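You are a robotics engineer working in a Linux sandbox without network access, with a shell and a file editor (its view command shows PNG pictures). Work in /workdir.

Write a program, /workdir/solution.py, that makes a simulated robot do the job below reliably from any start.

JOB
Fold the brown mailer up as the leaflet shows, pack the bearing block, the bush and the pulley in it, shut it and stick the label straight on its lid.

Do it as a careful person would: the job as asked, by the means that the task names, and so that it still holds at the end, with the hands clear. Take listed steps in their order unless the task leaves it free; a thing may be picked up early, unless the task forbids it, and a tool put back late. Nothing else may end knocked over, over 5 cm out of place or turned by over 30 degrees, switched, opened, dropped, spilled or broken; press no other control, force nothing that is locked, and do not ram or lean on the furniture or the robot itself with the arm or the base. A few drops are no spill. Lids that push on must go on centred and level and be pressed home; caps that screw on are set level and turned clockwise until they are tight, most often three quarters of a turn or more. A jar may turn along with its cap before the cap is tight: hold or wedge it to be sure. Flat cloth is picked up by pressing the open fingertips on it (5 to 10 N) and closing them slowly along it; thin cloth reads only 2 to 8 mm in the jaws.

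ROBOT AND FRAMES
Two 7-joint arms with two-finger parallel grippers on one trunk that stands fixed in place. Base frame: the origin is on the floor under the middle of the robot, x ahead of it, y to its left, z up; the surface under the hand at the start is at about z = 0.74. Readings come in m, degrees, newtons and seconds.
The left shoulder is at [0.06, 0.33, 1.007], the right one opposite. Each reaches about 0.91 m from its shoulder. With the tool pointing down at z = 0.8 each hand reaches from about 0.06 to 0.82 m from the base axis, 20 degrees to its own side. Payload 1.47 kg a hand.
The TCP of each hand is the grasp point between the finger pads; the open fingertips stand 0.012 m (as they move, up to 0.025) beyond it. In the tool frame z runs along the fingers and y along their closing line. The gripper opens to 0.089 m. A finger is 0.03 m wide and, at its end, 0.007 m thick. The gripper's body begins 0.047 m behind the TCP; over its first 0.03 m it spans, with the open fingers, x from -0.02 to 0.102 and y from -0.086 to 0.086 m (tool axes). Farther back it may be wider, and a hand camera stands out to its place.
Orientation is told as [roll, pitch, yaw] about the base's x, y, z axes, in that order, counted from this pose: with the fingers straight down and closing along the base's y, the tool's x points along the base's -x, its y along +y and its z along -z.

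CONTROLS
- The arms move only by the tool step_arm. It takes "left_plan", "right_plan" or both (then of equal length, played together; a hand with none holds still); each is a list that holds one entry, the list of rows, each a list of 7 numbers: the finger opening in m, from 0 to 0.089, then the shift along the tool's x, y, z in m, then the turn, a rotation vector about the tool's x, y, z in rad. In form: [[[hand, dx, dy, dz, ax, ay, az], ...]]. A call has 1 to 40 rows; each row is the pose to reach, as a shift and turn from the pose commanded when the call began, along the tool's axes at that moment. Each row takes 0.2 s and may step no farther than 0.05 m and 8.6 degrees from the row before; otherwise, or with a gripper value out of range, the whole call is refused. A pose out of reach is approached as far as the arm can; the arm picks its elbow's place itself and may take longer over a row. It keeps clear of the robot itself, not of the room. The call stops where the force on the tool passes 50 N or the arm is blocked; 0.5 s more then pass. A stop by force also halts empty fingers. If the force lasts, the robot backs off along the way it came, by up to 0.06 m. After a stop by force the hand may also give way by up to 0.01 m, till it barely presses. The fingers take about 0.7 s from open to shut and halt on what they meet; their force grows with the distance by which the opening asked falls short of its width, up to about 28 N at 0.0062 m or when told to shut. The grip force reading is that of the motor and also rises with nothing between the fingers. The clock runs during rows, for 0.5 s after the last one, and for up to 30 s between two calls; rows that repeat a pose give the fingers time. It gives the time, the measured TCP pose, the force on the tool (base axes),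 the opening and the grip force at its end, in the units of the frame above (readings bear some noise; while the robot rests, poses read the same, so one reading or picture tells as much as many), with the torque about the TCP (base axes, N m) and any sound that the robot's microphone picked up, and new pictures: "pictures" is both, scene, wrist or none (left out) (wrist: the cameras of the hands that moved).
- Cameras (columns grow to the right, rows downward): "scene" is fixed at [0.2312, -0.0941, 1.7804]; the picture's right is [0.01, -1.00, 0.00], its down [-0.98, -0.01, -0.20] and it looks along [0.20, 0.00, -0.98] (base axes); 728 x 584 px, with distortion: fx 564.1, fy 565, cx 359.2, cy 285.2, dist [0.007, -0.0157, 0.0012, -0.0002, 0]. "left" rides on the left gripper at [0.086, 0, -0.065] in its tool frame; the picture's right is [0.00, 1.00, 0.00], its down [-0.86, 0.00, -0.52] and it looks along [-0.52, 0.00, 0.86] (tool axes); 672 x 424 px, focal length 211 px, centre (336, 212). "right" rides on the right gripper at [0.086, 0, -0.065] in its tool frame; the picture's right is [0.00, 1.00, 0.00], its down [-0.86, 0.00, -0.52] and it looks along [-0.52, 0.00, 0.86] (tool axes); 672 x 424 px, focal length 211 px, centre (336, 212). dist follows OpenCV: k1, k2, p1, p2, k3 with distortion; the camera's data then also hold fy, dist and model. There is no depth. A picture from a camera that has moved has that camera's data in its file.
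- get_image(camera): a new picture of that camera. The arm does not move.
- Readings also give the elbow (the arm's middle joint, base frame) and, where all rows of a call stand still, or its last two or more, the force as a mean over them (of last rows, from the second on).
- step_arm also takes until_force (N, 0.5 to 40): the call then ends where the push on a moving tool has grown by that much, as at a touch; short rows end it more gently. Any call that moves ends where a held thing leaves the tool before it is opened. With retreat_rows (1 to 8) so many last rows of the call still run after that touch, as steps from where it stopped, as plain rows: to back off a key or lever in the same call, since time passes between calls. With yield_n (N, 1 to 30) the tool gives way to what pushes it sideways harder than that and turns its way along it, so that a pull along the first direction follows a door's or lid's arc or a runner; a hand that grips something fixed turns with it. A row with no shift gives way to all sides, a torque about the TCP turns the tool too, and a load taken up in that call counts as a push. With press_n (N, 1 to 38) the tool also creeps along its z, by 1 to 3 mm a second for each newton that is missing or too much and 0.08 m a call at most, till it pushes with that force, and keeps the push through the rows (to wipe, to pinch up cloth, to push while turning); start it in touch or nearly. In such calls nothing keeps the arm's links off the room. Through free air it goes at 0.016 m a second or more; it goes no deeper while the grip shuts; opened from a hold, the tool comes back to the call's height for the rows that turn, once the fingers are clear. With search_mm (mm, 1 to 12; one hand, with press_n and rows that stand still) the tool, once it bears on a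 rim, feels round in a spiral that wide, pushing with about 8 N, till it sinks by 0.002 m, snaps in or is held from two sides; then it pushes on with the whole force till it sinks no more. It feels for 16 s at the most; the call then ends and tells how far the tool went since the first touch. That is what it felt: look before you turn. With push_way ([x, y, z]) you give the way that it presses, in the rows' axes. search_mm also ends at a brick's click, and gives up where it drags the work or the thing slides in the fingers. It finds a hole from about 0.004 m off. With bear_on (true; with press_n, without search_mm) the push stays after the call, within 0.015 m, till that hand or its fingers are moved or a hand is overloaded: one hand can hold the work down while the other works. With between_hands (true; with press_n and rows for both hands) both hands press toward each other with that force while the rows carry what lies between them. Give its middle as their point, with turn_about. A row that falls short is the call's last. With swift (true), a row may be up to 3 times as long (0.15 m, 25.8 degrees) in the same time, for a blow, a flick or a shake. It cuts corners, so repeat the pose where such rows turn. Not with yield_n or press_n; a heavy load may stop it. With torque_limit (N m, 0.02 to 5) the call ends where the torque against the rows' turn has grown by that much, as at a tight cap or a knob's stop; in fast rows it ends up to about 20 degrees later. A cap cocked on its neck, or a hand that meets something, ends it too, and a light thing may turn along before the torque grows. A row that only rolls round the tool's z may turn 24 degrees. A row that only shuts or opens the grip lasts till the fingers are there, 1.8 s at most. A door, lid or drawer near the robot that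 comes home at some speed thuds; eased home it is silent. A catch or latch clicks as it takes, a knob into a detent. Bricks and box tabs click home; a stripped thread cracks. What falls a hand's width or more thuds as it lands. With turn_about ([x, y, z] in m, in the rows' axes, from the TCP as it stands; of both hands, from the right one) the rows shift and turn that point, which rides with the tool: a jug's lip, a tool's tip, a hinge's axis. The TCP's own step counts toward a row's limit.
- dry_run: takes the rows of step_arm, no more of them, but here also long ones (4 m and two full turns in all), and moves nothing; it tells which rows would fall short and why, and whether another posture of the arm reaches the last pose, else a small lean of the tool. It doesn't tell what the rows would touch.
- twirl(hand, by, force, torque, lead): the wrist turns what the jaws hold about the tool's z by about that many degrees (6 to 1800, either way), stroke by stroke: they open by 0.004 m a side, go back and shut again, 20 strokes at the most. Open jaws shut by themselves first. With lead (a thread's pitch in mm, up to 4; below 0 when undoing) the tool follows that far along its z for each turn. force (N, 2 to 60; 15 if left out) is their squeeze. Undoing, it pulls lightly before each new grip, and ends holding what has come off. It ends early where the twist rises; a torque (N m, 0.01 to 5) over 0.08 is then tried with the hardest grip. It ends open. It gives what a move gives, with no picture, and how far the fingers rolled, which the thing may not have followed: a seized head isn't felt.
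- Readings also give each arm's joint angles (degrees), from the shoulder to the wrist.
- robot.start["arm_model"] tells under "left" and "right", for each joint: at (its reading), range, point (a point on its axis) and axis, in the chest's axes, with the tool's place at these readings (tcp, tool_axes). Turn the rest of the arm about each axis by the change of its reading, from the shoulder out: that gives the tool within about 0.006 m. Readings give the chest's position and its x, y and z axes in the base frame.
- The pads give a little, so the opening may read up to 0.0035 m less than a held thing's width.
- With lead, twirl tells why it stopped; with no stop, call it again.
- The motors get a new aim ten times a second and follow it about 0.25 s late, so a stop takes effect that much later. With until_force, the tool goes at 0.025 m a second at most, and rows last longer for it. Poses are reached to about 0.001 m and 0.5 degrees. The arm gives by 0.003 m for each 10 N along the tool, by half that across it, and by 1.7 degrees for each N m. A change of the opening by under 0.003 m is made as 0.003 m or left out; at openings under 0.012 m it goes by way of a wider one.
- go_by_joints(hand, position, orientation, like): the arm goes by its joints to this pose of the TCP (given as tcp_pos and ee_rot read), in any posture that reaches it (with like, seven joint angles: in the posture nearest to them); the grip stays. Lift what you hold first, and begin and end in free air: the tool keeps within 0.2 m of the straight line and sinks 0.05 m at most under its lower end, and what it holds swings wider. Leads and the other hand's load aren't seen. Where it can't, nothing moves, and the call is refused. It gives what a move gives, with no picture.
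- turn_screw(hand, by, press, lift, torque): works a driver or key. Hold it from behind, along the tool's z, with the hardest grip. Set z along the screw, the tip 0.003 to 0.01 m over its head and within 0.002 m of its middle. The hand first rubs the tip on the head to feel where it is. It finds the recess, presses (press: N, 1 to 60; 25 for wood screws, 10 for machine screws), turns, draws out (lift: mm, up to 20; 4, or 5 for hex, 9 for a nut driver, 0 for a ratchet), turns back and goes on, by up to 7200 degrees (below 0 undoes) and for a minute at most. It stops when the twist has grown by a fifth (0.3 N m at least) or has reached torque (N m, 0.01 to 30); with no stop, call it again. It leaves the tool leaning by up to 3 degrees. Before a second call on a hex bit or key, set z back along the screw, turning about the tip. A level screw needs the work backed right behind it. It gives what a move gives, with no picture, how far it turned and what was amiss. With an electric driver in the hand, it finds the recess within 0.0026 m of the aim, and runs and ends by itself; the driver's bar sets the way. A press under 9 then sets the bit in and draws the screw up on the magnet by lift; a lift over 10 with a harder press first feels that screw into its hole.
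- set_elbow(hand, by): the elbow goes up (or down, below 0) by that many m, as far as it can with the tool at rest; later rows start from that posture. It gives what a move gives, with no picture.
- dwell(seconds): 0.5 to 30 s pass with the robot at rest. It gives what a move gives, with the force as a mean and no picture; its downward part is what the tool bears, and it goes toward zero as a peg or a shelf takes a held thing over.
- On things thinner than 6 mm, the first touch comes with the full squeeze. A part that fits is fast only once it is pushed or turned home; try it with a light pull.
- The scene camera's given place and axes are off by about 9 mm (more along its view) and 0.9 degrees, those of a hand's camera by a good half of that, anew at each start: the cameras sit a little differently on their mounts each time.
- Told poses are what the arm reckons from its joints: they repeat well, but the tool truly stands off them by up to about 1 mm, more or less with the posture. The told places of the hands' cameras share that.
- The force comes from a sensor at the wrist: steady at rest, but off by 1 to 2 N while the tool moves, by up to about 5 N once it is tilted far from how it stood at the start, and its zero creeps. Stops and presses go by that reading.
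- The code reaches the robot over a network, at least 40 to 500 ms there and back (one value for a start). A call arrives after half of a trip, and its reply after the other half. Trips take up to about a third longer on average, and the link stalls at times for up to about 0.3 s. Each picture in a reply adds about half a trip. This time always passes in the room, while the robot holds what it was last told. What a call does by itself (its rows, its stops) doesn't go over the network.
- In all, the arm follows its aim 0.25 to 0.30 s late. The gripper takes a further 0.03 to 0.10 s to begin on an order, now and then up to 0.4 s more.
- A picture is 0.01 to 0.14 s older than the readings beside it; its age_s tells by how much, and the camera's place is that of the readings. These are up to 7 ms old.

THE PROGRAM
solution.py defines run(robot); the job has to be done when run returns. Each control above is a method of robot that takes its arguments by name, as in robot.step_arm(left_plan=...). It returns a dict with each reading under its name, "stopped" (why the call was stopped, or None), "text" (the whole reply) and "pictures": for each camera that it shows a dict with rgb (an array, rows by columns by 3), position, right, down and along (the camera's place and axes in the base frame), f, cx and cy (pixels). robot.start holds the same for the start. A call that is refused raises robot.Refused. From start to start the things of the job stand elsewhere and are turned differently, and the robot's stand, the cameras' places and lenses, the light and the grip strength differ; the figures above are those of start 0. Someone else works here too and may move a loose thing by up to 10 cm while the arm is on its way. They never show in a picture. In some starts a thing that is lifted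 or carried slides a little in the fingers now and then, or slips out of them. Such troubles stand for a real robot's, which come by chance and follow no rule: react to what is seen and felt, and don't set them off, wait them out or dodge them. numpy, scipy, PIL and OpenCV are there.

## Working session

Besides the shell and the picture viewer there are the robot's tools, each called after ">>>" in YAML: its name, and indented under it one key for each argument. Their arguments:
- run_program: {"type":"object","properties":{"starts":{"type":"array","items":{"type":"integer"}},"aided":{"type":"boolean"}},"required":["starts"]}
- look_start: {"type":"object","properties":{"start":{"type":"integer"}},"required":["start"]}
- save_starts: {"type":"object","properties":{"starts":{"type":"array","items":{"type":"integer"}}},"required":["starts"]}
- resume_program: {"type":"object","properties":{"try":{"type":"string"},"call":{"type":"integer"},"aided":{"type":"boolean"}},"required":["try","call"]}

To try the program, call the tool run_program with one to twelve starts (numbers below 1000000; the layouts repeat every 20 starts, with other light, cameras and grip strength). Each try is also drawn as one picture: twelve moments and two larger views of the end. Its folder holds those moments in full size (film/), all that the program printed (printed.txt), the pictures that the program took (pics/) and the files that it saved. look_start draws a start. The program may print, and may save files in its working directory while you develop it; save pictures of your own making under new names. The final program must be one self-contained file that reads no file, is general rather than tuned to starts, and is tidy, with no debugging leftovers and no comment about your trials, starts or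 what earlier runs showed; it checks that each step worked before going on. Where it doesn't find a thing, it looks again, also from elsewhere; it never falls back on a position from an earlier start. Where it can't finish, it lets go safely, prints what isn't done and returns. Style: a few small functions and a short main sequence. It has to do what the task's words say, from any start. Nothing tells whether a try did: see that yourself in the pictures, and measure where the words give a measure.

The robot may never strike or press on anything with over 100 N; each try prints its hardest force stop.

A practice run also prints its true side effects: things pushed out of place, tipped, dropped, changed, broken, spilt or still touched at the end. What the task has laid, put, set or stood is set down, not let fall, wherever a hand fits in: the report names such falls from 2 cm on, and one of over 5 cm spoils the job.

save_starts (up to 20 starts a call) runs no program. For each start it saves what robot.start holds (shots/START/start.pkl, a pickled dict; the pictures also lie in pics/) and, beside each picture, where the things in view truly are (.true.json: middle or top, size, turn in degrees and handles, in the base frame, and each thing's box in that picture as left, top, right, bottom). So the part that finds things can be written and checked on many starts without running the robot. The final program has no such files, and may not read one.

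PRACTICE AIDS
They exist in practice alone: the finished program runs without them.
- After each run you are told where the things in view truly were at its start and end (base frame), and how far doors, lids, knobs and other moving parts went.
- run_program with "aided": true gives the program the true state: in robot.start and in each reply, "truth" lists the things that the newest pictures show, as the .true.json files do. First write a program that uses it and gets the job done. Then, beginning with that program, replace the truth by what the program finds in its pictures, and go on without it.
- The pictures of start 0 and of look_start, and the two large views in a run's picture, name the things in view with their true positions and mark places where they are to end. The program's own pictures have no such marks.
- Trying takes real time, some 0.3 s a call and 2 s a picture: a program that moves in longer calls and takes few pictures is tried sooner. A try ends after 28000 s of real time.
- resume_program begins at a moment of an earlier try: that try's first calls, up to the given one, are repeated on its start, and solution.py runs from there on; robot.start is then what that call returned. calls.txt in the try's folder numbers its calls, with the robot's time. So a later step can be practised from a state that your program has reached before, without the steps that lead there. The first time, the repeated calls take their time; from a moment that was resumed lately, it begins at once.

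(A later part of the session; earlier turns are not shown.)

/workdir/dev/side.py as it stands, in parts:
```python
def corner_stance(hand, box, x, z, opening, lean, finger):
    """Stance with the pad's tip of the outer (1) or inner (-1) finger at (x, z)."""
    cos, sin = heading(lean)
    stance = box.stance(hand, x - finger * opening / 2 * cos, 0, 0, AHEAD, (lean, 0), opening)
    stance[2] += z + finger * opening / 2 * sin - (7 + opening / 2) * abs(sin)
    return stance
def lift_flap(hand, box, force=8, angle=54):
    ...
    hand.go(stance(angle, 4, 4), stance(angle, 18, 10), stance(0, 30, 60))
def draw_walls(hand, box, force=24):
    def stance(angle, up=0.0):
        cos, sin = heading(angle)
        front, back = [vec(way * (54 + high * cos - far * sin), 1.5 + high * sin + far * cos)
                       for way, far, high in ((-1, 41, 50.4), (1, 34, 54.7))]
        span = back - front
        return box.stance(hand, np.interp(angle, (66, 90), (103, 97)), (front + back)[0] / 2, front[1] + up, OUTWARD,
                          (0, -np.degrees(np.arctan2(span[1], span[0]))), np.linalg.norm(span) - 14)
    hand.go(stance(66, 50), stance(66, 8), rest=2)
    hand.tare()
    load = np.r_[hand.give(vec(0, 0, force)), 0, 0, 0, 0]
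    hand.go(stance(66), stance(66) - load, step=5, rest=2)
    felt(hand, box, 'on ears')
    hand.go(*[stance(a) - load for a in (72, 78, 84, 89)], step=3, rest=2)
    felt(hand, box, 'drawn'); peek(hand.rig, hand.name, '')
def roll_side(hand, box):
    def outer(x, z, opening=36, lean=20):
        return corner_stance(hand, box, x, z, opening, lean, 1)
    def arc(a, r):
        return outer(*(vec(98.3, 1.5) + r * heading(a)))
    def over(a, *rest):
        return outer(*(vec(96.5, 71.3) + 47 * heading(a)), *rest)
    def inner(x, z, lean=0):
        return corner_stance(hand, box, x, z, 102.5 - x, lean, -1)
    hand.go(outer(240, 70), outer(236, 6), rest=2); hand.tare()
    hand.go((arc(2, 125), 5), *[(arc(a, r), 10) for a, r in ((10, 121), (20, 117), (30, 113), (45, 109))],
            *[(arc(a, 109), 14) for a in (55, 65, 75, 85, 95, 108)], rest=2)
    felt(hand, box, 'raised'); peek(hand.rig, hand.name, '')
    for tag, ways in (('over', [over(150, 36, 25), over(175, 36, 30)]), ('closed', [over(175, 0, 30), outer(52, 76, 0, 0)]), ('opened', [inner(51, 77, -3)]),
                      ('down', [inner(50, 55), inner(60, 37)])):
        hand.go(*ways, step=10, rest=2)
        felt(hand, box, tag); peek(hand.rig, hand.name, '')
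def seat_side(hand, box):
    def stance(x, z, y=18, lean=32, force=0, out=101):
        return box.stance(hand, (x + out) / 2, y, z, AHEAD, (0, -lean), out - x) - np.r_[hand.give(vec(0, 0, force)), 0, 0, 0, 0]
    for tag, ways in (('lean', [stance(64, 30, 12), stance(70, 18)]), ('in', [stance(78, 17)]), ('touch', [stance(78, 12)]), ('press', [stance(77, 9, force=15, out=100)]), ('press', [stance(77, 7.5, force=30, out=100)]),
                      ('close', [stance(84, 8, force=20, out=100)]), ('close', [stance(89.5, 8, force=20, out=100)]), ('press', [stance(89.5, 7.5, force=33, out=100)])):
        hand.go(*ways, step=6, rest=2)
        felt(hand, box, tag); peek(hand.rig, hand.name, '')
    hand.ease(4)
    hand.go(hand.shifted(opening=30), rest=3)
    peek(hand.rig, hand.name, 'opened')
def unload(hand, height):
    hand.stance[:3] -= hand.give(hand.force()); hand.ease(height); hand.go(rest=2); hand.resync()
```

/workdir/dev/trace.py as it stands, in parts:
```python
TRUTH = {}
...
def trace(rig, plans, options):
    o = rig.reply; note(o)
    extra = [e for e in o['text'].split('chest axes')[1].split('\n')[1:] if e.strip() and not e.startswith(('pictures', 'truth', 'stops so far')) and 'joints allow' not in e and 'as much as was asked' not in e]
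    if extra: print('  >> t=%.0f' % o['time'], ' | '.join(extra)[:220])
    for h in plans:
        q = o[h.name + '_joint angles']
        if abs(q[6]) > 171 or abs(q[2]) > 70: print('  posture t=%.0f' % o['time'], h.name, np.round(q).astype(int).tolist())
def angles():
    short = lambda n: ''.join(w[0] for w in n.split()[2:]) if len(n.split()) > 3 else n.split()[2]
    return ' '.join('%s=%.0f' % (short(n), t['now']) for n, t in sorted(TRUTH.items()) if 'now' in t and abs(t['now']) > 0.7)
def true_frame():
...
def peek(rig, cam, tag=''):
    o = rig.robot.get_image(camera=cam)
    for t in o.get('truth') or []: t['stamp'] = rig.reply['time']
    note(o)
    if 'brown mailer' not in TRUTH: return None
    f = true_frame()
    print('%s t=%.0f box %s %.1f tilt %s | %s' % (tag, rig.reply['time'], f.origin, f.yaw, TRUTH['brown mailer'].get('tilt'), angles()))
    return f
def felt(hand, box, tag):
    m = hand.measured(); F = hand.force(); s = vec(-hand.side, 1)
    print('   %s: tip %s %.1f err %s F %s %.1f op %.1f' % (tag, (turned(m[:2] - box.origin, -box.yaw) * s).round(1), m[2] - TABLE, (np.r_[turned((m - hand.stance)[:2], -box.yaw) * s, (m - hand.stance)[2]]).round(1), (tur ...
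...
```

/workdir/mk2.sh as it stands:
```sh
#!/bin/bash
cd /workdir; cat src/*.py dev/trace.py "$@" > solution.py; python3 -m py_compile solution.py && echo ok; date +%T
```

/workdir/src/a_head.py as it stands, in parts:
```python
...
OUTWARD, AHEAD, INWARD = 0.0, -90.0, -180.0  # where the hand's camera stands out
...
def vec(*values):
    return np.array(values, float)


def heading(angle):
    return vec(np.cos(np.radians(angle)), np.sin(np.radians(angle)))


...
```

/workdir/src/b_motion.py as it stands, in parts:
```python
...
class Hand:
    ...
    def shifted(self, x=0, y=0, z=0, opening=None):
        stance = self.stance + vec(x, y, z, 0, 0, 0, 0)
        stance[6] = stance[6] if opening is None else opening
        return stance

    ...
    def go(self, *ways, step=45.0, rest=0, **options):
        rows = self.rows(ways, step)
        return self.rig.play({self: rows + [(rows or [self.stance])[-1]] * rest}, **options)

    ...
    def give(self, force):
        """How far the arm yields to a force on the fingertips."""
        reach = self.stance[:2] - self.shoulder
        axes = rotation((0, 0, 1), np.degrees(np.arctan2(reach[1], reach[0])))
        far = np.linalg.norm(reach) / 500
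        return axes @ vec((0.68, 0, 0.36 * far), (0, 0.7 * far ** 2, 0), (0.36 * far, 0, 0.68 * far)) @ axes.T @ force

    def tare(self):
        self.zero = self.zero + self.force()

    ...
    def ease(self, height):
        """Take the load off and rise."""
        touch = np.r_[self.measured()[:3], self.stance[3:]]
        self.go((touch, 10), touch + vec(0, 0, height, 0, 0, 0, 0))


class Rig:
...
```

>>> resume_program:
  try: "058_start16"
  call: 128
  aided: true

```text
start 16: the program ran to its end; ended at 249 s after 20 calls; force stops 0; side effects: ship box right roll is still touched; ship box right inner is still touched; ship box left front ear is still touched; ship box left dust is still touched; ship box left back ear is still touched; picture: runs/059_start16/film.png
truly, at the start (base frame, m): brown mailer middle [0.513, 0.027, 0.741], turned 136.0 degrees; bearing block middle [0.321, 0.324, 0.748], turned 22.0 degrees; brown mailer inside top [0.51, 0.024, 0.743], turned 136.0 degrees; bush middle [0.435, 0.433, 0.748], turned 132.0 degrees; pulley middle [0.582, 0.345, 0.748], turned -136.0 degrees; label middle [0.416, -0.36, 0.815], turned -90.0 degrees; brown mailer left back ear middle [0.54, -0.116, 0.741], turned to 0.0 degrees (shut 90.0, open 0.0); brown mailer back wall middle [0.454, -0.035, 0.741], turned to -0.0 degrees (shut 90.0, open 0.0); brown mailer left lid wing middle [0.475, -0.171, 0.741], turned to 0.0 degrees (shut 90.0, open 0.0); brown mailer lid middle [0.396, -0.095, 0.741], turned to -0.0 degrees (shut 90.0, open 0.0); brown mailer left outer wall middle [0.607, -0.063, 0.741], turned to -0.0 degrees (shut 90.0, open 0.0); brown mailer left wall top middle [0.632, -0.087, 0.741], turned to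 0.0 degrees (shut 90.0, open 0.0); brown mailer left inner wall middle [0.657, -0.111, 0.741], turned to 0.0 degrees (shut 90.0, open 0.0); brown mailer tuck flap middle [0.34, -0.153, 0.741], turned to -0.0 degrees (shut 90.0, open 0.0); brown mailer left front ear middle [0.657, 0.006, 0.741], turned to -0.0 degrees (shut 90.0, open 0.0); brown mailer right inner wall middle [0.369, 0.165, 0.741], turned to 0.0 degrees (shut 90.0, open 0.0)
truly, at the end (base frame, m): brown mailer middle [0.479, 0.045, 0.741], turned 106.0 degrees; bearing block middle [0.321, 0.324, 0.748], turned 22.0 degrees; brown mailer inside top [0.476, 0.044, 0.743], turned 106.0 degrees; label middle [0.416, -0.36, 0.815], turned -90.0 degrees; brown mailer right inner wall middle [0.456, 0.126, 0.78], turned to 120.8 degrees (shut 90.0, open 0.0); brown mailer right outer wall middle [0.452, 0.14, 0.773], turned to 89.6 degrees (shut 90.0, open 0.0); brown mailer right front ear middle [0.483, 0.145, 0.772], turned to 89.5 degrees (shut 90.0, open 0.0); brown mailer right back ear middle [0.421, 0.127, 0.774], turned to 89.4 degrees (shut 90.0, open 0.0); brown mailer left back ear middle [0.474, -0.061, 0.774], turned to 76.9 degrees (shut 90.0, open 0.0); brown mailer left front ear middle [0.537, -0.044, 0.772], turned to 74.7 degrees (shut 90.0, open 0.0); brown mailer left outer wall middle [0.515, -0.08, 0.745], turned to 5.5 degrees (shut 90.0, open 0.0); brown mailer left lid wing middle [0.444, -0.08, 0.856], turned to -1.6 degrees (shut 90.0, open 0.0); brown mailer left wall top middle [0.525, -0.113, 0.748], turned to 4.7 degrees (shut 90.0, open 0.0); brown mailer right lid wing middle [0.384, 0.132, 0.856], turned to -0.6 degrees (shut 90.0, open 0.0); brown mailer left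 inner wall middle [0.533, -0.143, 0.763], turned to 16.6 degrees (shut 90.0, open 0.0); brown mailer front wall middle [0.532, 0.06, 0.773], turned to 89.3 degrees (shut 90.0, open 0.0)
truly, parts that move: brown mailer left back ear turns from 90 (shut) to 0 (open) degrees: 0 at the start, 0 to 78.5 on the way, 76.9 at the end; brown mailer back wall turns from 90 (shut) to 0 (open) degrees: -0 at the start, -0 to 62 on the way, 61.9 at the end; brown mailer left lid wing turns from 90 (shut) to 0 (open) degrees: 0 at the start, -2.9 to 1.1 on the way, -1.6 at the end; brown mailer lid turns from 90 (shut) to 0 (open) degrees: -0 at the start, -0 to 3.1 on the way, 3.1 at the end; brown mailer left outer wall turns from 90 (shut) to 0 (open) degrees: -0 at the start, -0 to 8.4 on the way, 5.5 at the end; brown mailer left wall top turns from 90 (shut) to 0 (open) degrees: 0 at the start, 0 to 4.8 on the way, 4.7 at the end; brown mailer left inner wall turns from 90 (shut) to 0 (open) degrees: 0 at the start, 0 to 16.8 on the way, 16.6 at the end; brown mailer tuck flap turns from 90 (shut) to 0 (open) degrees: -0 at the start, -0 to -0 on the way, -0 at the end
start t=228 box [477.  44.] 103.6 tilt 0 | lbe=78 lfe=77 llw=-2 low=5 lwt=5 rbe=89 rfe=89 riw=121 row=89 rwt=11
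   lean: tip [84.6 18. ] 26.0 err [-0.9 -0.   0.1] F [-1.5 -1.3] 1.7 op 30.7
 t=231 box [476.  43.] 104.6 tilt 0 | lbe=78 lfe=78 llw=-2 low=5 lwt=5 rbe=90 rfe=90 riw=139 row=90 rwt=14
   in: tip [87.6 18.4] 25.4 err [-1.9  0.4  0.4] F [-4.  -0.6] 0.8 op 26.1
 t=233 box [475.  44.] 104.6 tilt 0 | lbe=78 lfe=77 llw=-2 low=5 lwt=5 rbe=90 rfe=90 riw=135 row=90 rwt=23
   touch: tip [88.1 18.3] 24.1 err [-1.4  0.3  4.2] F [-0.1  3.1] 10.6 op 25.1
 t=234 box [475.  44.] 104.6 tilt 0 | lbe=78 lfe=77 llw=-2 low=5 lwt=5 rbe=90 rfe=90 riw=134 row=90 rwt=26
   press: tip [87.7 16.4] 20.9 err [-4.  -5.2 13.1] F [1.3 4.9] 30.3 op 24.8
 t=237 box [475.  44.] 104.6 tilt 0 | lbe=78 lfe=77 llw=-2 low=5 lwt=5 rbe=90 rfe=90 riw=132 row=90 rwt=29
   press: tip [87.5 14.6] 17.9 err [ -7.4 -10.7  20.8] F [0.4 4.9] 45.7 op 26.1
 t=239 box [475.  44.] 104.6 tilt 0 | lbe=78 lfe=77 llw=-2 low=5 lwt=5 rbe=89 rfe=90 riw=115 row=89 rwt=48
   close: tip [89.8 14.8] 17.9 err [-6.5 -8.1 14.2] F [-4.3  2.2] 29.6 op 23.1
 t=241 box [476.  44.] 105.0 tilt 0 | lbe=78 lfe=76 llw=-2 low=5 lwt=5 rbe=89 rfe=90 riw=117 row=90 rwt=48
   close: tip [91.  15.1] 18.1 err [-8.  -7.8 14.4] F [-7.7  0.7] 28.1 op 21.1
 t=243 box [477.  44.] 105.8 tilt 0 | lbe=77 lfe=75 llw=-2 low=5 lwt=5 rbe=90 rfe=90 riw=121 row=90 rwt=48
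   press: tip [91.8 15. ] 17.9 err [-10.  -11.   22.6] F [-6.7  2.3] 45.3 op 19.5
 t=245 box [478.  44.] 106.2 tilt 0 | lbe=77 lfe=75 llw=-2 low=5 lwt=5 rbe=90 rfe=90 riw=123 row=90 rwt=47
opened t=249 box [479.  45.] 105.8 tilt 0 | lbe=77 lfe=75 liw=17 llw=-2 low=6 lwt=5 rbe=89 rfe=90 riw=121 row=90 rwt=40
```

```bash
cd /workdir && python3 - <<'EOF'
s=open('dev/side.py').read()
a=s.index("def draw_walls"); b=s.index("def roll_side")
s=s[:a]+'''def draw_walls(hand, box):
    def stance(x, z, opening, force=0):
        return box.stance(hand, x, 0, z, OUTWARD, (0, 0), opening) - np.r_[hand.give(vec(0, 0, force)), 0, 0, 0, 0]
    hand.go(stance(103, 110, 66), stance(103, 72, 66), rest=2)
    hand.tare()
    hand.go(stance(103, 63, 66), stance(103, 56, 66, 8), step=5, rest=2)
    felt(hand, box, 'on ears')
    hand.go(*[stance(*a) for a in ((102, 53, 48, 10), (100, 49, 30, 13), (98, 46, 16, 18))], step=3, rest=2)
    felt(hand, box, 'drawn'); peek(hand.rig, 'scene', ''); peek(hand.rig, hand.name, '')
'''+s[b:]
s=s.replace("('press', [stance(77, 9, force=15, out=100)]), ('press', [stance(77, 7.5, force=30, out=100)])","('press', [stance(77, 12, force=12, out=100)]), ('press', [stance(77, 9, force=22, out=100)])")
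open('dev/side.py','w').write(s)
s=open('dev/trace.py').read()
s=s.replace("    return ' '.join('%s=%.0f' % (short(n), t['now']) for n, t in sorted(TRUTH.items()) if 'now' in t and abs(t['now']) > 0.7)",
"    last = max(t.get('stamp', 0) for t in TRUTH.values())\n    return ' '.join('%s=%.0f' % (short(n), t['now']) for n, t in sorted(TRUTH.items()) if 'now' in t and abs(t['now']) > 0.7 and t.get('stamp', 0) == last)")
open('dev/trace.py','w').write(s)
EOF
cat > dev/m3.py <<'EOF'
def run(robot):
    rig = Rig(robot); L, R = rig.left, rig.right
    box = peek(rig, 'left', 'start')
    draw_walls(R, box)
    box = peek(rig, 'left', 'start')
    seat_side(L, box)
    peek(rig, 'scene', '')
EOF
./mk2.sh dev/side.py dev/m3.py
```

```text
ok
09:59:41
```

>>> resume_program:
  try: "058_start16"
  call: 124
  aided: true

```text
start 16: the program crashed; ended at 264 s after 22 calls; force stops 1, the hardest at 51 N; side effects: ship box left front ear is still touched; ship box left back ear is still touched; ship box right side is still touched; ship box right roll is still touched; ship box right inner is still touched; ship box left dust is still touched; picture: runs/060_start16/film.png
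truly, at the start (base frame, m): brown mailer middle [0.513, 0.027, 0.741], turned 136.0 degrees; bearing block middle [0.321, 0.324, 0.748], turned 22.0 degrees; brown mailer inside top [0.51, 0.024, 0.743], turned 136.0 degrees; bush middle [0.435, 0.433, 0.748], turned 132.0 degrees; pulley middle [0.582, 0.345, 0.748], turned -136.0 degrees; label middle [0.416, -0.36, 0.815], turned -90.0 degrees; brown mailer left back ear middle [0.54, -0.116, 0.741], turned to 0.0 degrees (shut 90.0, open 0.0); brown mailer back wall middle [0.454, -0.035, 0.741], turned to -0.0 degrees (shut 90.0, open 0.0); brown mailer left lid wing middle [0.475, -0.171, 0.741], turned to 0.0 degrees (shut 90.0, open 0.0); brown mailer lid middle [0.396, -0.095, 0.741], turned to -0.0 degrees (shut 90.0, open 0.0); brown mailer left outer wall middle [0.607, -0.063, 0.741], turned to -0.0 degrees (shut 90.0, open 0.0); brown mailer left wall top middle [0.632, -0.087, 0.741], turned to 0.0 degrees (shut 90.0, open 0.0); brown mailer left inner wall middle [0.657, -0.111, 0.741], turned to 0.0 degrees (shut 90.0, open 0.0); brown mailer tuck flap middle [0.34, -0.153, 0.741], turned to -0.0 degrees (shut 90.0, open 0.0); brown mailer left front ear middle [0.657, 0.006, 0.741], turned to -0.0 degrees (shut 90.0, open 0.0); brown mailer right inner wall middle [0.369, 0.165, 0.741], turned to 0.0 degrees (shut 90.0, open 0.0)
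truly, at the end (base frame, m): brown mailer middle [0.475, 0.044, 0.742], turned 105.0 degrees; bearing block middle [0.321, 0.324, 0.748], turned 22.0 degrees; label middle [0.416, -0.36, 0.815], turned -90.0 degrees; brown mailer right inner wall middle [0.453, 0.129, 0.779], turned to 128.1 degrees (shut 90.0, open 0.0); brown mailer right outer wall middle [0.45, 0.139, 0.773], turned to 90.5 degrees (shut 90.0, open 0.0); brown mailer right front ear middle [0.48, 0.143, 0.771], turned to 90.2 degrees (shut 90.0, open 0.0); brown mailer left front ear middle [0.53, -0.045, 0.771], turned to 76.4 degrees (shut 90.0, open 0.0); brown mailer left back ear middle [0.47, -0.061, 0.773], turned to 76.0 degrees (shut 90.0, open 0.0); brown mailer left outer wall middle [0.508, -0.081, 0.745], turned to 5.8 degrees (shut 90.0, open 0.0); brown mailer left lid wing middle [0.445, -0.078, 0.857], turned to -1.6 degrees (shut 90.0, open 0.0); brown mailer left wall top middle [0.517, -0.115, 0.749], turned to 4.7 degrees (shut 90.0, open 0.0); brown mailer right lid wing middle [0.39, 0.136, 0.857], turned to -0.6 degrees (shut 90.0, open 0.0); brown mailer left inner wall middle [0.525, -0.145, 0.763], turned to 16.6 degrees (shut 90.0, open 0.0); brown mailer front wall middle [0.527, 0.058, 0.773], turned to 91.4 degrees (shut 90.0, open 0.0); brown mailer back wall middle [0.422, 0.03, 0.773], turned to 87.6 degrees (shut 90.0, open 0.0); brown mailer lid middle [0.418, 0.029, 0.857], turned to -0.5 degrees (shut 90.0, open 0.0)
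truly, parts that move: brown mailer left back ear turns from 90 (shut) to 0 (open) degrees: 0 at the start, 0 to 77.7 on the way, 76 at the end; brown mailer back wall turns from 90 (shut) to 0 (open) degrees: -0 at the start, -0 to 87.6 on the way, 87.6 at the end; brown mailer left lid wing turns from 90 (shut) to 0 (open) degrees: 0 at the start, -1.6 to 1.1 on the way, -1.6 at the end; brown mailer lid turns from 90 (shut) to 0 (open) degrees: -0 at the start, -0.5 to 3.1 on the way, -0.5 at the end; brown mailer left outer wall turns from 90 (shut) to 0 (open) degrees: -0 at the start, -0 to 8.4 on the way, 5.8 at the end; brown mailer left wall top turns from 90 (shut) to 0 (open) degrees: 0 at the start, 0 to 4.8 on the way, 4.7 at the end; brown mailer left inner wall turns from 90 (shut) to 0 (open) degrees: 0 at the start, 0 to 16.8 on the way, 16.6 at the end; brown mailer tuck flap turns from 90 (shut) to 0 (open) degrees: -0 at the start, -0 to -0 on the way, -0 at the end
lean: tip [84.6 17.9] 26.3 err [-0.9 -0.1  0.3] F [ 0.6 -1.5] 2.4 op 31.7
 t=250 box [476.  44.] 104.4 tilt 0 | bw=88 fw=92 lbe=78 lfe=78 llw=-2 low=6 lwt=5 rbe=90 rfe=90 riw=140 row=90 rwt=12
   in: tip [87.7 18.2] 25.6 err [-1.8  0.2  0.7] F [-2.9 -0.6] 1.3 op 25.7
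 t=252 box [476.  44.] 104.6 tilt 0 | bw=88 fw=92 lbe=78 lfe=78 llw=-2 low=6 lwt=5 rbe=90 rfe=90 riw=135 row=90 rwt=24
   touch: tip [88.5 18.2] 23.9 err [-1.   0.2  3.9] F [-0.8  0.8] 8.2 op 24.1
 t=254 box [476.  44.] 104.6 tilt 0 | bw=88 fw=92 lbe=78 lfe=78 liw=17 llw=-2 low=6 lwt=5 rbe=90 rfe=90 riw=133 row=90
   press: tip [88.4 17. ] 22.2 err [-2.7 -3.9  9.6] F [0.9 1.4] 20.3 op 24.4
 t=256 box [476.  44.] 104.6 tilt 0 | bw=88 fw=92 lbe=78 lfe=78 liw=17 llw=-2 low=6 lwt=5 rbe=90 rfe=90 riw=132 row=90
   press: tip [88.6 15.8] 19.9 err [-4.6 -7.6 16.5] F [0.6 3.4] 35.2 op 24.4
 t=258 box [476.  44.] 104.6 tilt 0 | bw=88 fw=92 lbe=78 lfe=78 liw=17 llw=-2 low=6 lwt=5 rbe=90 rfe=90 riw=127 row=90
   close: tip [89.6 15.6] 19.7 err [-6.7 -7.3 16. ] F [-4.2  1.7] 33.8 op 22.1
 t=260 box [475.  44.] 104.4 tilt 0 | bw=88 fw=92 lbe=78 lfe=78 liw=17 llw=-2 low=6 lwt=5 rbe=90 rfe=90 riw=130 row=90
   close: tip [91.  15.9] 19.7 err [-8. -7. 16.] F [-5.1  2.4] 33.8 op 20.8
 t=262 box [475.  44.] 104.6 tilt 0 | bw=88 fw=92 lbe=77 lfe=78 liw=17 llw=-2 low=6 lwt=5 rbe=90 rfe=90 riw=130 row=90
  >> t=264 stopped in row 4 (left hand): the force on the tool passed its limit at 51 N (the readings are from after the stop); the commanded pose is now the measured one
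Traceback (most recent call last):
  File "solution.py", line 435, in run
    seat_side(L, box)
    ~~~~~~~~~^^^^^^^^
  File "solution.py", line 423, in seat_side
    hand.go(*ways, step=6, rest=2)
    ~~~~~~~^^^^^^^^^^^^^^^^^^^^^^^
  File "solution.py", line 119, in go
    return self.rig.play({self: rows + [(rows or [self.stance])[-1]] * rest}, **options)
           ~~~~~~~~~~~~~^^^^^^^^^^^^^^^^^^^^^^^^^^^^^^^^^^^^^^^^^^^^^^^^^^^^^^^^^^^^^^^^
  File "solution.py", line 201, in play
    raise Trouble('the arm was stopped: ' + stopped)
<run_path>.Trouble: the arm was stopped: stopped in row 4 (left hand): the force on the tool passed its limit at 51 N (the readings are from after the stop); the commanded pose is now the measured one
```

```bash
cd /workdir && python3 - <<'EOF'
s=open('dev/side.py').read()
a=s.index("def seat_side"); b=s.index("def unload")
s=s[:a]+'''def seat_side(hand, box):
    def stance(x, z, y=18, lean=32, force=0, out=101):
        return box.stance(hand, (x + out) / 2, y, z, AHEAD, (0, -lean), out - x) - np.r_[hand.give(vec(0, 0, force)), 0, 0, 0, 0]
    for tag, ways in (('lean', [stance(64, 30, 12), stance(70, 19), stance(78, 18)]), ('press', [stance(78, 13, force=15)]), ('open', [stance(68, 10, force=22, out=105)]), ('press', [stance(65, 8, force=28, out=104)]),
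                      ('ease', [stance(67, 14, out=103), stance(72, 18)]), ('close', [stance(82, 17)]), ('close', [stance(90, 15, out=100.5)]), ('press', [stance(90, 10, force=12, out=100.5)]), ('press', [stance(90, 8, force=26, out=100.5)])):
        hand.go(*ways, step=6, rest=2)
        felt(hand, box, tag); peek(hand.rig, 'scene', ''); peek(hand.rig, hand.name, '')
    hand.ease(4)
    hand.go(hand.shifted(opening=30), rest=3)
    peek(hand.rig, hand.name, 'opened')
'''+s[b:]
open('dev/side.py','w').write(s)
s=open('dev/trace.py').read()
s=s.replace("""    print('%s t=%.0f box""","""    if cam != 'scene' or tag: print('%s t=%.0f box""")
open('dev/trace.py','w').write(s)
EOF
cat > dev/m3.py <<'EOF'
def run(robot):
    rig = Rig(robot); L, R = rig.left, rig.right
    box = peek(rig, 'left', 'start')
    seat_side(L, box)
EOF
./mk2.sh dev/side.py dev/m3.py; grep -n -B1 -A6 "^12[5-9]" runs/060_start16/calls.txt | head -20; head -8 runs/060_start16/printed.txt
```

```text
ok
10:02:14
124-124 219.6 s step_arm
125:125 219.9 s get_image
126:126 221.8 s step_arm
127:127 224.0 s step_arm
128:128 246.8 s step_arm
129:129 247.0 s get_image
130-130 247.3 s get_image
131-131 247.6 s get_image
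132-132 250.5 s step_arm
133-133 250.8 s get_image
134-134 252.5 s step_arm
135-135 252.7 s get_image
start t=220 box [478.  44.] 103.5 tilt 0 | bw=62 fw=66 lfe=76 liw=17 llw=1 rbe=89 rfe=89 riw=121 row=89 rwt=12
   on ears: tip [102.9   1.6] 55.2 err [-1.  -1.2  4.9] F [0.8 0.5] 9.4 op 68.6
   drawn: tip [99.8  1.1] 43.2 err [-0.3 -5.3  9.8] F [ 2.7 -0.2] 15.0 op 17.2
 t=247 box [478.  44.] 103.5 tilt 0 | fw=91 lbe=78 lfe=79 llw=-2 low=6 lwt=5 rbe=89 rfe=89 riw=121 row=89 rwt=11
 t=247 box [478.  44.] 103.5 tilt 0 | fw=91 lbe=78 lfe=79 llw=-2 low=6 lwt=5 rbe=89 rfe=89 riw=121 row=89 rwt=11
start t=247 box [478.  44.] 103.5 tilt 0 | fw=91 lbe=78 lfe=79 llw=-2 low=6 lwt=5 rbe=89 rfe=89 riw=121 row=89 rwt=11
   lean: tip [84.6 17.9] 26.3 err [-0.9 -0.1  0.3] F [ 0.6 -1.5] 2.4 op 31.7
 t=250 box [476.  44.] 104.4 tilt 0 | bw=88 fw=92 lbe=78 lfe=78 llw=-2 low=6 lwt=5 rbe=90 rfe=90 riw=140 row=90 rwt=12
```

>>> resume_program:
  try: "060_start16"
  call: 128
  aided: true

```text
start 16: the program ran to its end; ended at 277 s after 32 calls; force stops 0; side effects: ship box left front ear is still touched; ship box left back ear is still touched; ship box right roll is still touched; ship box right inner is still touched; picture: runs/061_start16/film.png
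truly, at the start (base frame, m): brown mailer middle [0.513, 0.027, 0.741], turned 136.0 degrees; bearing block middle [0.321, 0.324, 0.748], turned 22.0 degrees; brown mailer inside top [0.51, 0.024, 0.743], turned 136.0 degrees; bush middle [0.435, 0.433, 0.748], turned 132.0 degrees; pulley middle [0.582, 0.345, 0.748], turned -136.0 degrees; label middle [0.416, -0.36, 0.815], turned -90.0 degrees; brown mailer left back ear middle [0.54, -0.116, 0.741], turned to 0.0 degrees (shut 90.0, open 0.0); brown mailer back wall middle [0.454, -0.035, 0.741], turned to -0.0 degrees (shut 90.0, open 0.0); brown mailer left lid wing middle [0.475, -0.171, 0.741], turned to 0.0 degrees (shut 90.0, open 0.0); brown mailer lid middle [0.396, -0.095, 0.741], turned to -0.0 degrees (shut 90.0, open 0.0); brown mailer left outer wall middle [0.607, -0.063, 0.741], turned to -0.0 degrees (shut 90.0, open 0.0); brown mailer left wall top middle [0.632, -0.087, 0.741], turned to 0.0 degrees (shut 90.0, open 0.0); brown mailer left inner wall middle [0.657, -0.111, 0.741], turned to 0.0 degrees (shut 90.0, open 0.0); brown mailer tuck flap middle [0.34, -0.153, 0.741], turned to -0.0 degrees (shut 90.0, open 0.0); brown mailer left front ear middle [0.657, 0.006, 0.741], turned to -0.0 degrees (shut 90.0, open 0.0); brown mailer right inner wall middle [0.369, 0.165, 0.741], turned to 0.0 degrees (shut 90.0, open 0.0)
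truly, at the end (base frame, m): brown mailer middle [0.478, 0.044, 0.741], turned 103.0 degrees; bearing block middle [0.321, 0.324, 0.748], turned 22.0 degrees; brown mailer inside top [0.474, 0.043, 0.743], turned 103.0 degrees; label middle [0.416, -0.36, 0.815], turned -90.0 degrees; brown mailer right inner wall middle [0.459, 0.126, 0.777], turned to 100.1 degrees (shut 90.0, open 0.0); brown mailer right outer wall middle [0.456, 0.14, 0.773], turned to 90.3 degrees (shut 90.0, open 0.0); brown mailer right front ear middle [0.486, 0.144, 0.771], turned to 89.8 degrees (shut 90.0, open 0.0); brown mailer left front ear middle [0.53, -0.046, 0.771], turned to 77.3 degrees (shut 90.0, open 0.0); brown mailer left back ear middle [0.468, -0.061, 0.774], turned to 77.4 degrees (shut 90.0, open 0.0); brown mailer left outer wall middle [0.507, -0.082, 0.745], turned to 5.9 degrees (shut 90.0, open 0.0); brown mailer left lid wing middle [0.44, -0.078, 0.857], turned to -1.5 degrees (shut 90.0, open 0.0); brown mailer left wall top middle [0.515, -0.116, 0.749], turned to 4.7 degrees (shut 90.0, open 0.0); brown mailer right lid wing middle [0.39, 0.137, 0.857], turned to -0.6 degrees (shut 90.0, open 0.0); brown mailer left inner wall middle [0.522, -0.146, 0.763], turned to 16.6 degrees (shut 90.0, open 0.0); brown mailer back wall middle [0.422, 0.031, 0.773], turned to 84.4 degrees (shut 90.0, open 0.0); brown mailer front wall middle [0.53, 0.057, 0.773], turned to 90.6 degrees (shut 90.0, open 0.0)
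truly, parts that move: brown mailer left back ear turns from 90 (shut) to 0 (open) degrees: 0 at the start, 0 to 77.9 on the way, 77.4 at the end; brown mailer back wall turns from 90 (shut) to 0 (open) degrees: -0 at the start, -0 to 87.7 on the way, 84.4 at the end; brown mailer left lid wing turns from 90 (shut) to 0 (open) degrees: 0 at the start, -1.6 to 1 on the way, -1.5 at the end; brown mailer lid turns from 90 (shut) to 0 (open) degrees: -0 at the start, -0 to -0 on the way, -0 at the end; brown mailer left outer wall turns from 90 (shut) to 0 (open) degrees: -0 at the start, -0 to 8.1 on the way, 5.9 at the end; brown mailer left wall top turns from 90 (shut) to 0 (open) degrees: 0 at the start, 0 to 4.8 on the way, 4.7 at the end; brown mailer left inner wall turns from 90 (shut) to 0 (open) degrees: 0 at the start, 0 to 16.7 on the way, 16.6 at the end; brown mailer tuck flap turns from 90 (shut) to 0 (open) degrees: -0 at the start, -0 to -0 on the way, -0 at the end
start t=247 box [478.  44.] 103.6 tilt 0 | lbe=78 lfe=79 llw=-2 low=6 lwt=5 rbe=89 rfe=89 riw=121 row=89 rwt=11
   lean: tip [87.1 17. ] 27.3 err [-2.4 -1.   1.4] F [-1.4 -2.2] 2.6 op 26.1
 t=250 box [476.  44.] 103.9 tilt 0 | bw=88 lbe=78 lfe=78 llw=-2 low=6 lwt=5 rfe=90 riw=136 row=90 rwt=22
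   press: tip [87.7 16.6] 21.9 err [-5.  -5.  10.2] F [-0.3 -0.6] 20.8 op 24.4
 t=253 box [476.  44.] 104.3 tilt 0 | bw=88 lbe=78 lfe=78 llw=-2 low=6 lwt=5 rfe=90 riw=132 row=90 rwt=30
   open: tip [85.7 15.3] 18.0 err [-5.5 -8.1 13.5] F [-0.2 -1.8] 26.5 op 37.3
 t=255 box [476.  44.] 104.3 tilt 0 | fw=91 lbe=78 lfe=78 llw=-2 low=6 lwt=5 rfe=89 riw=87 row=89 rwt=75
   press: tip [85.5 14.4] 16.7 err [ -5.  -10.5  17.9] F [3.6 1.4] 38.1 op 37.3
 t=257 box [476.  44.] 104.4 tilt 0 | bw=88 fw=91 lbe=78 lfe=78 llw=-2 low=6 lwt=5 rfe=89 riw=84 row=89 rwt=77
   ease: tip [85.8 18.6] 25.8 err [-0.7  0.6 -0.2] F [0.7 0.3] -1.2 op 29.7
 t=262 box [476.  44.] 103.9 tilt 1 | bw=88 lbe=77 lfe=78 llw=-2 low=6 lwt=5 rfe=89 riw=98 row=89 rwt=60
   close: tip [91.2 18. ] 25.3 err [-0.3 -0.   0.4] F [1.4 0.4] -0.4 op 18.5
 t=264 box [476.  44.] 103.9 tilt 1 | bw=88 lbe=78 lfe=78 llw=-2 low=6 lwt=5 rfe=90 riw=110 row=90 rwt=59
   close: tip [94.7 17.9] 23.5 err [-0.6 -0.1  0.6] F [ 2.1 -0.1] -0.1 op 10.9
 t=266 box [476.  44.] 103.9 tilt 0 | lbe=78 lfe=79 liw=17 llw=-2 low=6 lwt=5 rfe=90 riw=119 row=90 rwt=59
   press: tip [94.7 16.6] 19.6 err [-3.2 -4.3  9. ] F [2.7 1.4] 17.9 op 11.2
 t=268 box [476.  44.] 103.9 tilt 0 | lbe=78 lfe=79 liw=17 llw=-2 low=6 lwt=5 rfe=90 riw=108 row=90 rwt=70
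  >> t=271 stopped in row 3 (left hand): the held thing left the tool; the commanded pose is now the measured one
   press: tip [94.7 15.6] 17.5 err [-6.1 -8.7 17.4] F [2.2 4.8] 37.9 op 11.2
 t=272 box [476.  44.] 103.9 tilt 0 | lbe=78 lfe=77 liw=17 llw=-2 low=6 lwt=5 rfe=90 riw=107 row=90 rwt=70
opened t=277 box [478.  44.] 103.2 tilt 0 | lbe=77 lfe=77 liw=17 llw=-2 low=6 lwt=5 rfe=90 riw=100 row=90 rwt=65
```

```bash
cd /workdir && cat runs/061_start16/printed.txt | head -8
```

```text
start t=247 box [478.  44.] 103.6 tilt 0 | lbe=78 lfe=79 llw=-2 low=6 lwt=5 rbe=89 rfe=89 riw=121 row=89 rwt=11
   lean: tip [87.1 17. ] 27.3 err [-2.4 -1.   1.4] F [-1.4 -2.2] 2.6 op 26.1
 t=250 box [476.  44.] 103.9 tilt 0 | bw=88 lbe=78 lfe=78 llw=-2 low=6 lwt=5 rfe=90 riw=136 row=90 rwt=22
   press: tip [87.7 16.6] 21.9 err [-5.  -5.  10.2] F [-0.3 -0.6] 20.8 op 24.4
 t=253 box [476.  44.] 104.3 tilt 0 | bw=88 lbe=78 lfe=78 llw=-2 low=6 lwt=5 rfe=90 riw=132 row=90 rwt=30
   open: tip [85.7 15.3] 18.0 err [-5.5 -8.1 13.5] F [-0.2 -1.8] 26.5 op 37.3
 t=255 box [476.  44.] 104.3 tilt 0 | fw=91 lbe=78 lfe=78 llw=-2 low=6 lwt=5 rfe=89 riw=87 row=89 rwt=75
   press: tip [85.5 14.4] 16.7 err [ -5.  -10.5  17.9] F [3.6 1.4] 38.1 op 37.3
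```

```bash
cd /workdir && tail -22 runs/061_start16/calls.txt | tr '\n' ';'; cat > dev/m3.py <<'EOF'
def run(robot):
    rig = Rig(robot); L, R = rig.left, rig.right
    box = peek(rig, 'left', 'start'); hand = L
    def stance(x, z, y=18, lean=32, force=0, out=101):
        return box.stance(hand, (x + out) / 2, y, z, AHEAD, (0, -lean), out - x) - np.r_[hand.give(vec(0, 0, force)), 0, 0, 0, 0]
    for tag, ways in (('close', [stance(92, 15, out=98.5)]), ('press', [stance(92, 12, force=8, out=98.5)]), ('press', [stance(92, 10, force=16, out=98.5)]), ('press', [stance(92, 8, force=26, out=98.5)]), ('relax', [stance(90.2, 8, force=24, out=100.3)])):
        hand.go(*ways, step=6, rest=2)
        felt(hand, box, tag); peek(hand.rig, hand.name, '')
    hand.go(stance(80, 16, out=110), rest=3)
    peek(hand.rig, hand.name, 'opened')
EOF
./mk2.sh dev/side.py dev/m3.py
```

```text
139 257.4 s step_arm;140 257.6 s get_image;141 258.0 s get_image;142 261.5 s step_arm;143 261.7 s get_image;144 262.1 s get_image;145 263.8 s step_arm;146 264.0 s get_image;147 264.3 s get_image;148 266.0 s step_arm;149 266.3 s get_image;150 266.6 s get_image;151 268.5 s step_arm;152 268.7 s get_image;153 269.0 s get_image;154 270.8 s step_arm;155 272.0 s step_arm;156 272.3 s get_image;157 272.6 s get_image;158 274.3 s step_arm;159 276.8 s step_arm;160 277.2 s get_image;ok
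10:04:23
```

>>> resume_program:
  try: "061_start16"
  call: 148
  aided: true

```text
start 16: the program ran to its end; ended at 278 s after 13 calls; force stops 0; side effects: ship box left front ear is still touched; ship box left dust is still touched; ship box left back ear is still touched; picture: runs/062_start16/film.png
truly, at the start (base frame, m): brown mailer middle [0.513, 0.027, 0.741], turned 136.0 degrees; bearing block middle [0.321, 0.324, 0.748], turned 22.0 degrees; brown mailer inside top [0.51, 0.024, 0.743], turned 136.0 degrees; bush middle [0.435, 0.433, 0.748], turned 132.0 degrees; pulley middle [0.582, 0.345, 0.748], turned -136.0 degrees; label middle [0.416, -0.36, 0.815], turned -90.0 degrees; brown mailer left back ear middle [0.54, -0.116, 0.741], turned to 0.0 degrees (shut 90.0, open 0.0); brown mailer back wall middle [0.454, -0.035, 0.741], turned to -0.0 degrees (shut 90.0, open 0.0); brown mailer left lid wing middle [0.475, -0.171, 0.741], turned to 0.0 degrees (shut 90.0, open 0.0); brown mailer lid middle [0.396, -0.095, 0.741], turned to -0.0 degrees (shut 90.0, open 0.0); brown mailer left outer wall middle [0.607, -0.063, 0.741], turned to -0.0 degrees (shut 90.0, open 0.0); brown mailer left wall top middle [0.632, -0.087, 0.741], turned to 0.0 degrees (shut 90.0, open 0.0); brown mailer left inner wall middle [0.657, -0.111, 0.741], turned to 0.0 degrees (shut 90.0, open 0.0); brown mailer tuck flap middle [0.34, -0.153, 0.741], turned to -0.0 degrees (shut 90.0, open 0.0); brown mailer left front ear middle [0.657, 0.006, 0.741], turned to -0.0 degrees (shut 90.0, open 0.0); brown mailer right inner wall middle [0.369, 0.165, 0.741], turned to 0.0 degrees (shut 90.0, open 0.0)
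truly, at the end (base frame, m): brown mailer middle [0.475, 0.044, 0.741], turned 105.0 degrees; bearing block middle [0.321, 0.324, 0.748], turned 22.0 degrees; label middle [0.416, -0.36, 0.815], turned -90.0 degrees; brown mailer right inner wall middle [0.451, 0.132, 0.773], turned to 88.1 degrees (shut 90.0, open 0.0); brown mailer right outer wall middle [0.449, 0.139, 0.773], turned to 89.6 degrees (shut 90.0, open 0.0); brown mailer right wall top middle [0.45, 0.136, 0.804], turned to 91.2 degrees (shut 90.0, open 0.0); brown mailer right front ear middle [0.479, 0.143, 0.771], turned to 89.5 degrees (shut 90.0, open 0.0); brown mailer left back ear middle [0.469, -0.061, 0.773], turned to 77.5 degrees (shut 90.0, open 0.0); brown mailer left front ear middle [0.529, -0.045, 0.771], turned to 77.9 degrees (shut 90.0, open 0.0); brown mailer left outer wall middle [0.508, -0.082, 0.745], turned to 5.8 degrees (shut 90.0, open 0.0); brown mailer left lid wing middle [0.444, -0.078, 0.857], turned to -1.5 degrees (shut 90.0, open 0.0); brown mailer left wall top middle [0.517, -0.115, 0.749], turned to 4.7 degrees (shut 90.0, open 0.0); brown mailer right lid wing middle [0.388, 0.135, 0.857], turned to -0.6 degrees (shut 90.0, open 0.0); brown mailer left inner wall middle [0.524, -0.145, 0.763], turned to 16.6 degrees (shut 90.0, open 0.0); brown mailer back wall middle [0.421, 0.03, 0.773], turned to 87.6 degrees (shut 90.0, open 0.0); brown mailer front wall middle [0.526, 0.057, 0.773], turned to 91.2 degrees (shut 90.0, open 0.0)
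truly, parts that move: brown mailer left back ear turns from 90 (shut) to 0 (open) degrees: 0 at the start, 0 to 77.9 on the way, 77.5 at the end; brown mailer back wall turns from 90 (shut) to 0 (open) degrees: -0 at the start, -0 to 87.6 on the way, 87.6 at the end; brown mailer left lid wing turns from 90 (shut) to 0 (open) degrees: 0 at the start, -1.6 to 1 on the way, -1.5 at the end; brown mailer lid turns from 90 (shut) to 0 (open) degrees: -0 at the start, -0 to -0 on the way, -0 at the end; brown mailer left outer wall turns from 90 (shut) to 0 (open) degrees: -0 at the start, -0 to 8.1 on the way, 5.8 at the end; brown mailer left wall top turns from 90 (shut) to 0 (open) degrees: 0 at the start, 0 to 4.8 on the way, 4.7 at the end; brown mailer left inner wall turns from 90 (shut) to 0 (open) degrees: 0 at the start, 0 to 16.7 on the way, 16.6 at the end; brown mailer tuck flap turns from 90 (shut) to 0 (open) degrees: -0 at the start, -0 to -0 on the way, -0 at the end
start t=266 box [476.  44.] 103.9 tilt 0 | lbe=78 lfe=79 llw=-2 low=6 lwt=5 rbe=90 rfe=90 riw=119 row=90 rwt=59
   close: tip [95.3 17.3] 22.9 err [ 0.  -0.7 -0. ] F [ 1.1 -2. ] -0.3 op 9.6
 t=268 box [475.  44.] 104.6 tilt 0 | lbe=78 lfe=78 llw=-2 low=6 lwt=5 rbe=90 rfe=90 riw=120 row=90 rwt=60
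   press: tip [95.5 17.4] 22.3 err [-1.4 -2.5  7. ] F [ 1.1 -0.8] 14.8 op 9.6
 t=270 box [475.  44.] 104.6 tilt 0 | lbe=78 lfe=78 llw=-2 low=6 lwt=5 rbe=90 rfe=90 riw=117 row=90 rwt=63
   press: tip [95.2 16.9] 20.2 err [-3.4 -4.7 11.6] F [1.9 0.2] 25.2 op 9.6
 t=272 box [475.  44.] 104.6 tilt 0 | lbe=78 lfe=78 llw=-2 low=6 lwt=5 rbe=90 rfe=90 riw=111 row=90 rwt=69
   press: tip [95.2 15.7] 18.4 err [-5.3 -8.3 17.6] F [2.6 1.4] 37.2 op 9.6
 t=274 box [475.  44.] 104.6 tilt 0 | lbe=78 lfe=78 llw=-2 low=6 lwt=5 rbe=90 rfe=90 riw=110 row=90 rwt=70
  >> t=276 heard: click, click
   relax: tip [95.  15.3] 15.7 err [-5.2 -8.2 13.6] F [0.6 0.5] 28.2 op 10.6
 t=276 box [475.  44.] 104.6 tilt 0 | lbe=78 lfe=78 llw=-2 low=6 lwt=5 rbe=90 rfe=90 riw=88 row=90 rwt=92
opened t=278 box [475.  44.] 105.0 tilt 0 | lbe=78 lfe=78 llw=-2 low=6 lwt=5 rbe=90 rfe=90 riw=88 row=90 rwt=91
```

```bash
cd /workdir && tail -4 runs/062_start16/calls.txt | tr '\n' ';'; python3 - <<'EOF'
s=open('dev/side.py').read()
a=s.index("def roll_side"); b=s.index("def unload")
s=s[:a]+'''def roll_side(hand, box):
    def outer(x, z, opening=36, lean=20):
        return corner_stance(hand, box, x, z, opening, lean, 1)
    def arc(a, r):
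        return outer(*(vec(98.3, 1.5) + r * heading(a)))
    def over(a, *rest):
        return outer(*(vec(96.5, 71.3) + 47 * heading(a)), *rest)
    def inner(x, z, lean=0):
        return corner_stance(hand, box, x, z, 102.5 - x, lean, -1)
    hand.go(outer(240, 70), outer(236, 6), rest=2); hand.tare()
    hand.go((arc(2, 125), 5), *[(arc(a, r), 10) for a, r in ((10, 121), (20, 117), (30, 113), (45, 109))], rest=2)
    felt(hand, box, 'raised'); peek(hand.rig, hand.name, '')
    hand.go(*[(arc(a, 109), 14) for a in (55, 65, 75)], rest=2)
    felt(hand, box, 'raised'); peek(hand.rig, hand.name, '')
    hand.go(*[(arc(a, 109), 14) for a in (85, 95, 108)], rest=2)
    felt(hand, box, 'raised'); peek(hand.rig, hand.name, '')
    hand.go(over(150, 36, 25), over(175, 36, 30), over(175, 0, 30), outer(52, 76, 0, 0), inner(51, 77, -3), inner(50, 55), inner(60, 37), step=10, rest=2)
    felt(hand, box, 'rolled'); peek(hand.rig, hand.name, '')
def astride(hand, box, inner, outer, z, force=0, y=18):
    return box.stance(hand, (inner + outer) / 2, y, z, AHEAD, (0, -32), outer - inner) - np.r_[hand.give(vec(0, 0, force)), 0, 0, 0, 0]
def seat_side(hand, box):
    st = lambda *a: astride(hand, box, *a)
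    for tag, ways in (('lean', [st(64, 101, 30, 0, 12), st(70, 101, 19), st(78, 101, 18)]), ('press', [st(78, 101, 13, 15), st(68, 105, 10, 22), st(66, 105, 9, 25)]),
                      ('ease', [st(67, 103, 14), st(72, 101, 18), st(82, 101, 17), st(92, 98.5, 15)]), ('press', [st(92, 98.5, 9, 24)]), ('relax', [st(89.5, 101, 8, 24)])):
        hand.go(*ways, step=6, rest=2)
        felt(hand, box, tag); peek(hand.rig, hand.name, '')
'''+s[b:]
open('dev/side.py','w').write(s)
EOF
cat > dev/m3.py <<'EOF'
def run(robot):
    rig = Rig(robot); L, R = rig.left, rig.right
    print([k for k in robot.start])
    box = peek(rig, 'left', 'start')
    L.go(astride(L, box, 92, 98.5, 12), astride(L, box, 92, 98.5, 8, 12), step=6, rest=2); felt(L, box, 'hold')
    unload(R, 70)
    R.go(box.stance(R, 200, 0, 130, OUTWARD), box.stance(R, 200, 0, 130, AHEAD))
    box = peek(rig, 'right', 'start')
    lift_flap(R, box)
    roll_side(R, box)
    seat_side(R, box)
    print(rig.reply)
EOF
sed -i 's/    print(rig.reply)//' dev/m3.py; ./mk2.sh dev/side.py dev/m3.py
```

```text
158 276.1 s step_arm;159 276.3 s get_image;160 278.0 s step_arm;161 278.2 s get_image;ok
10:06:38
```

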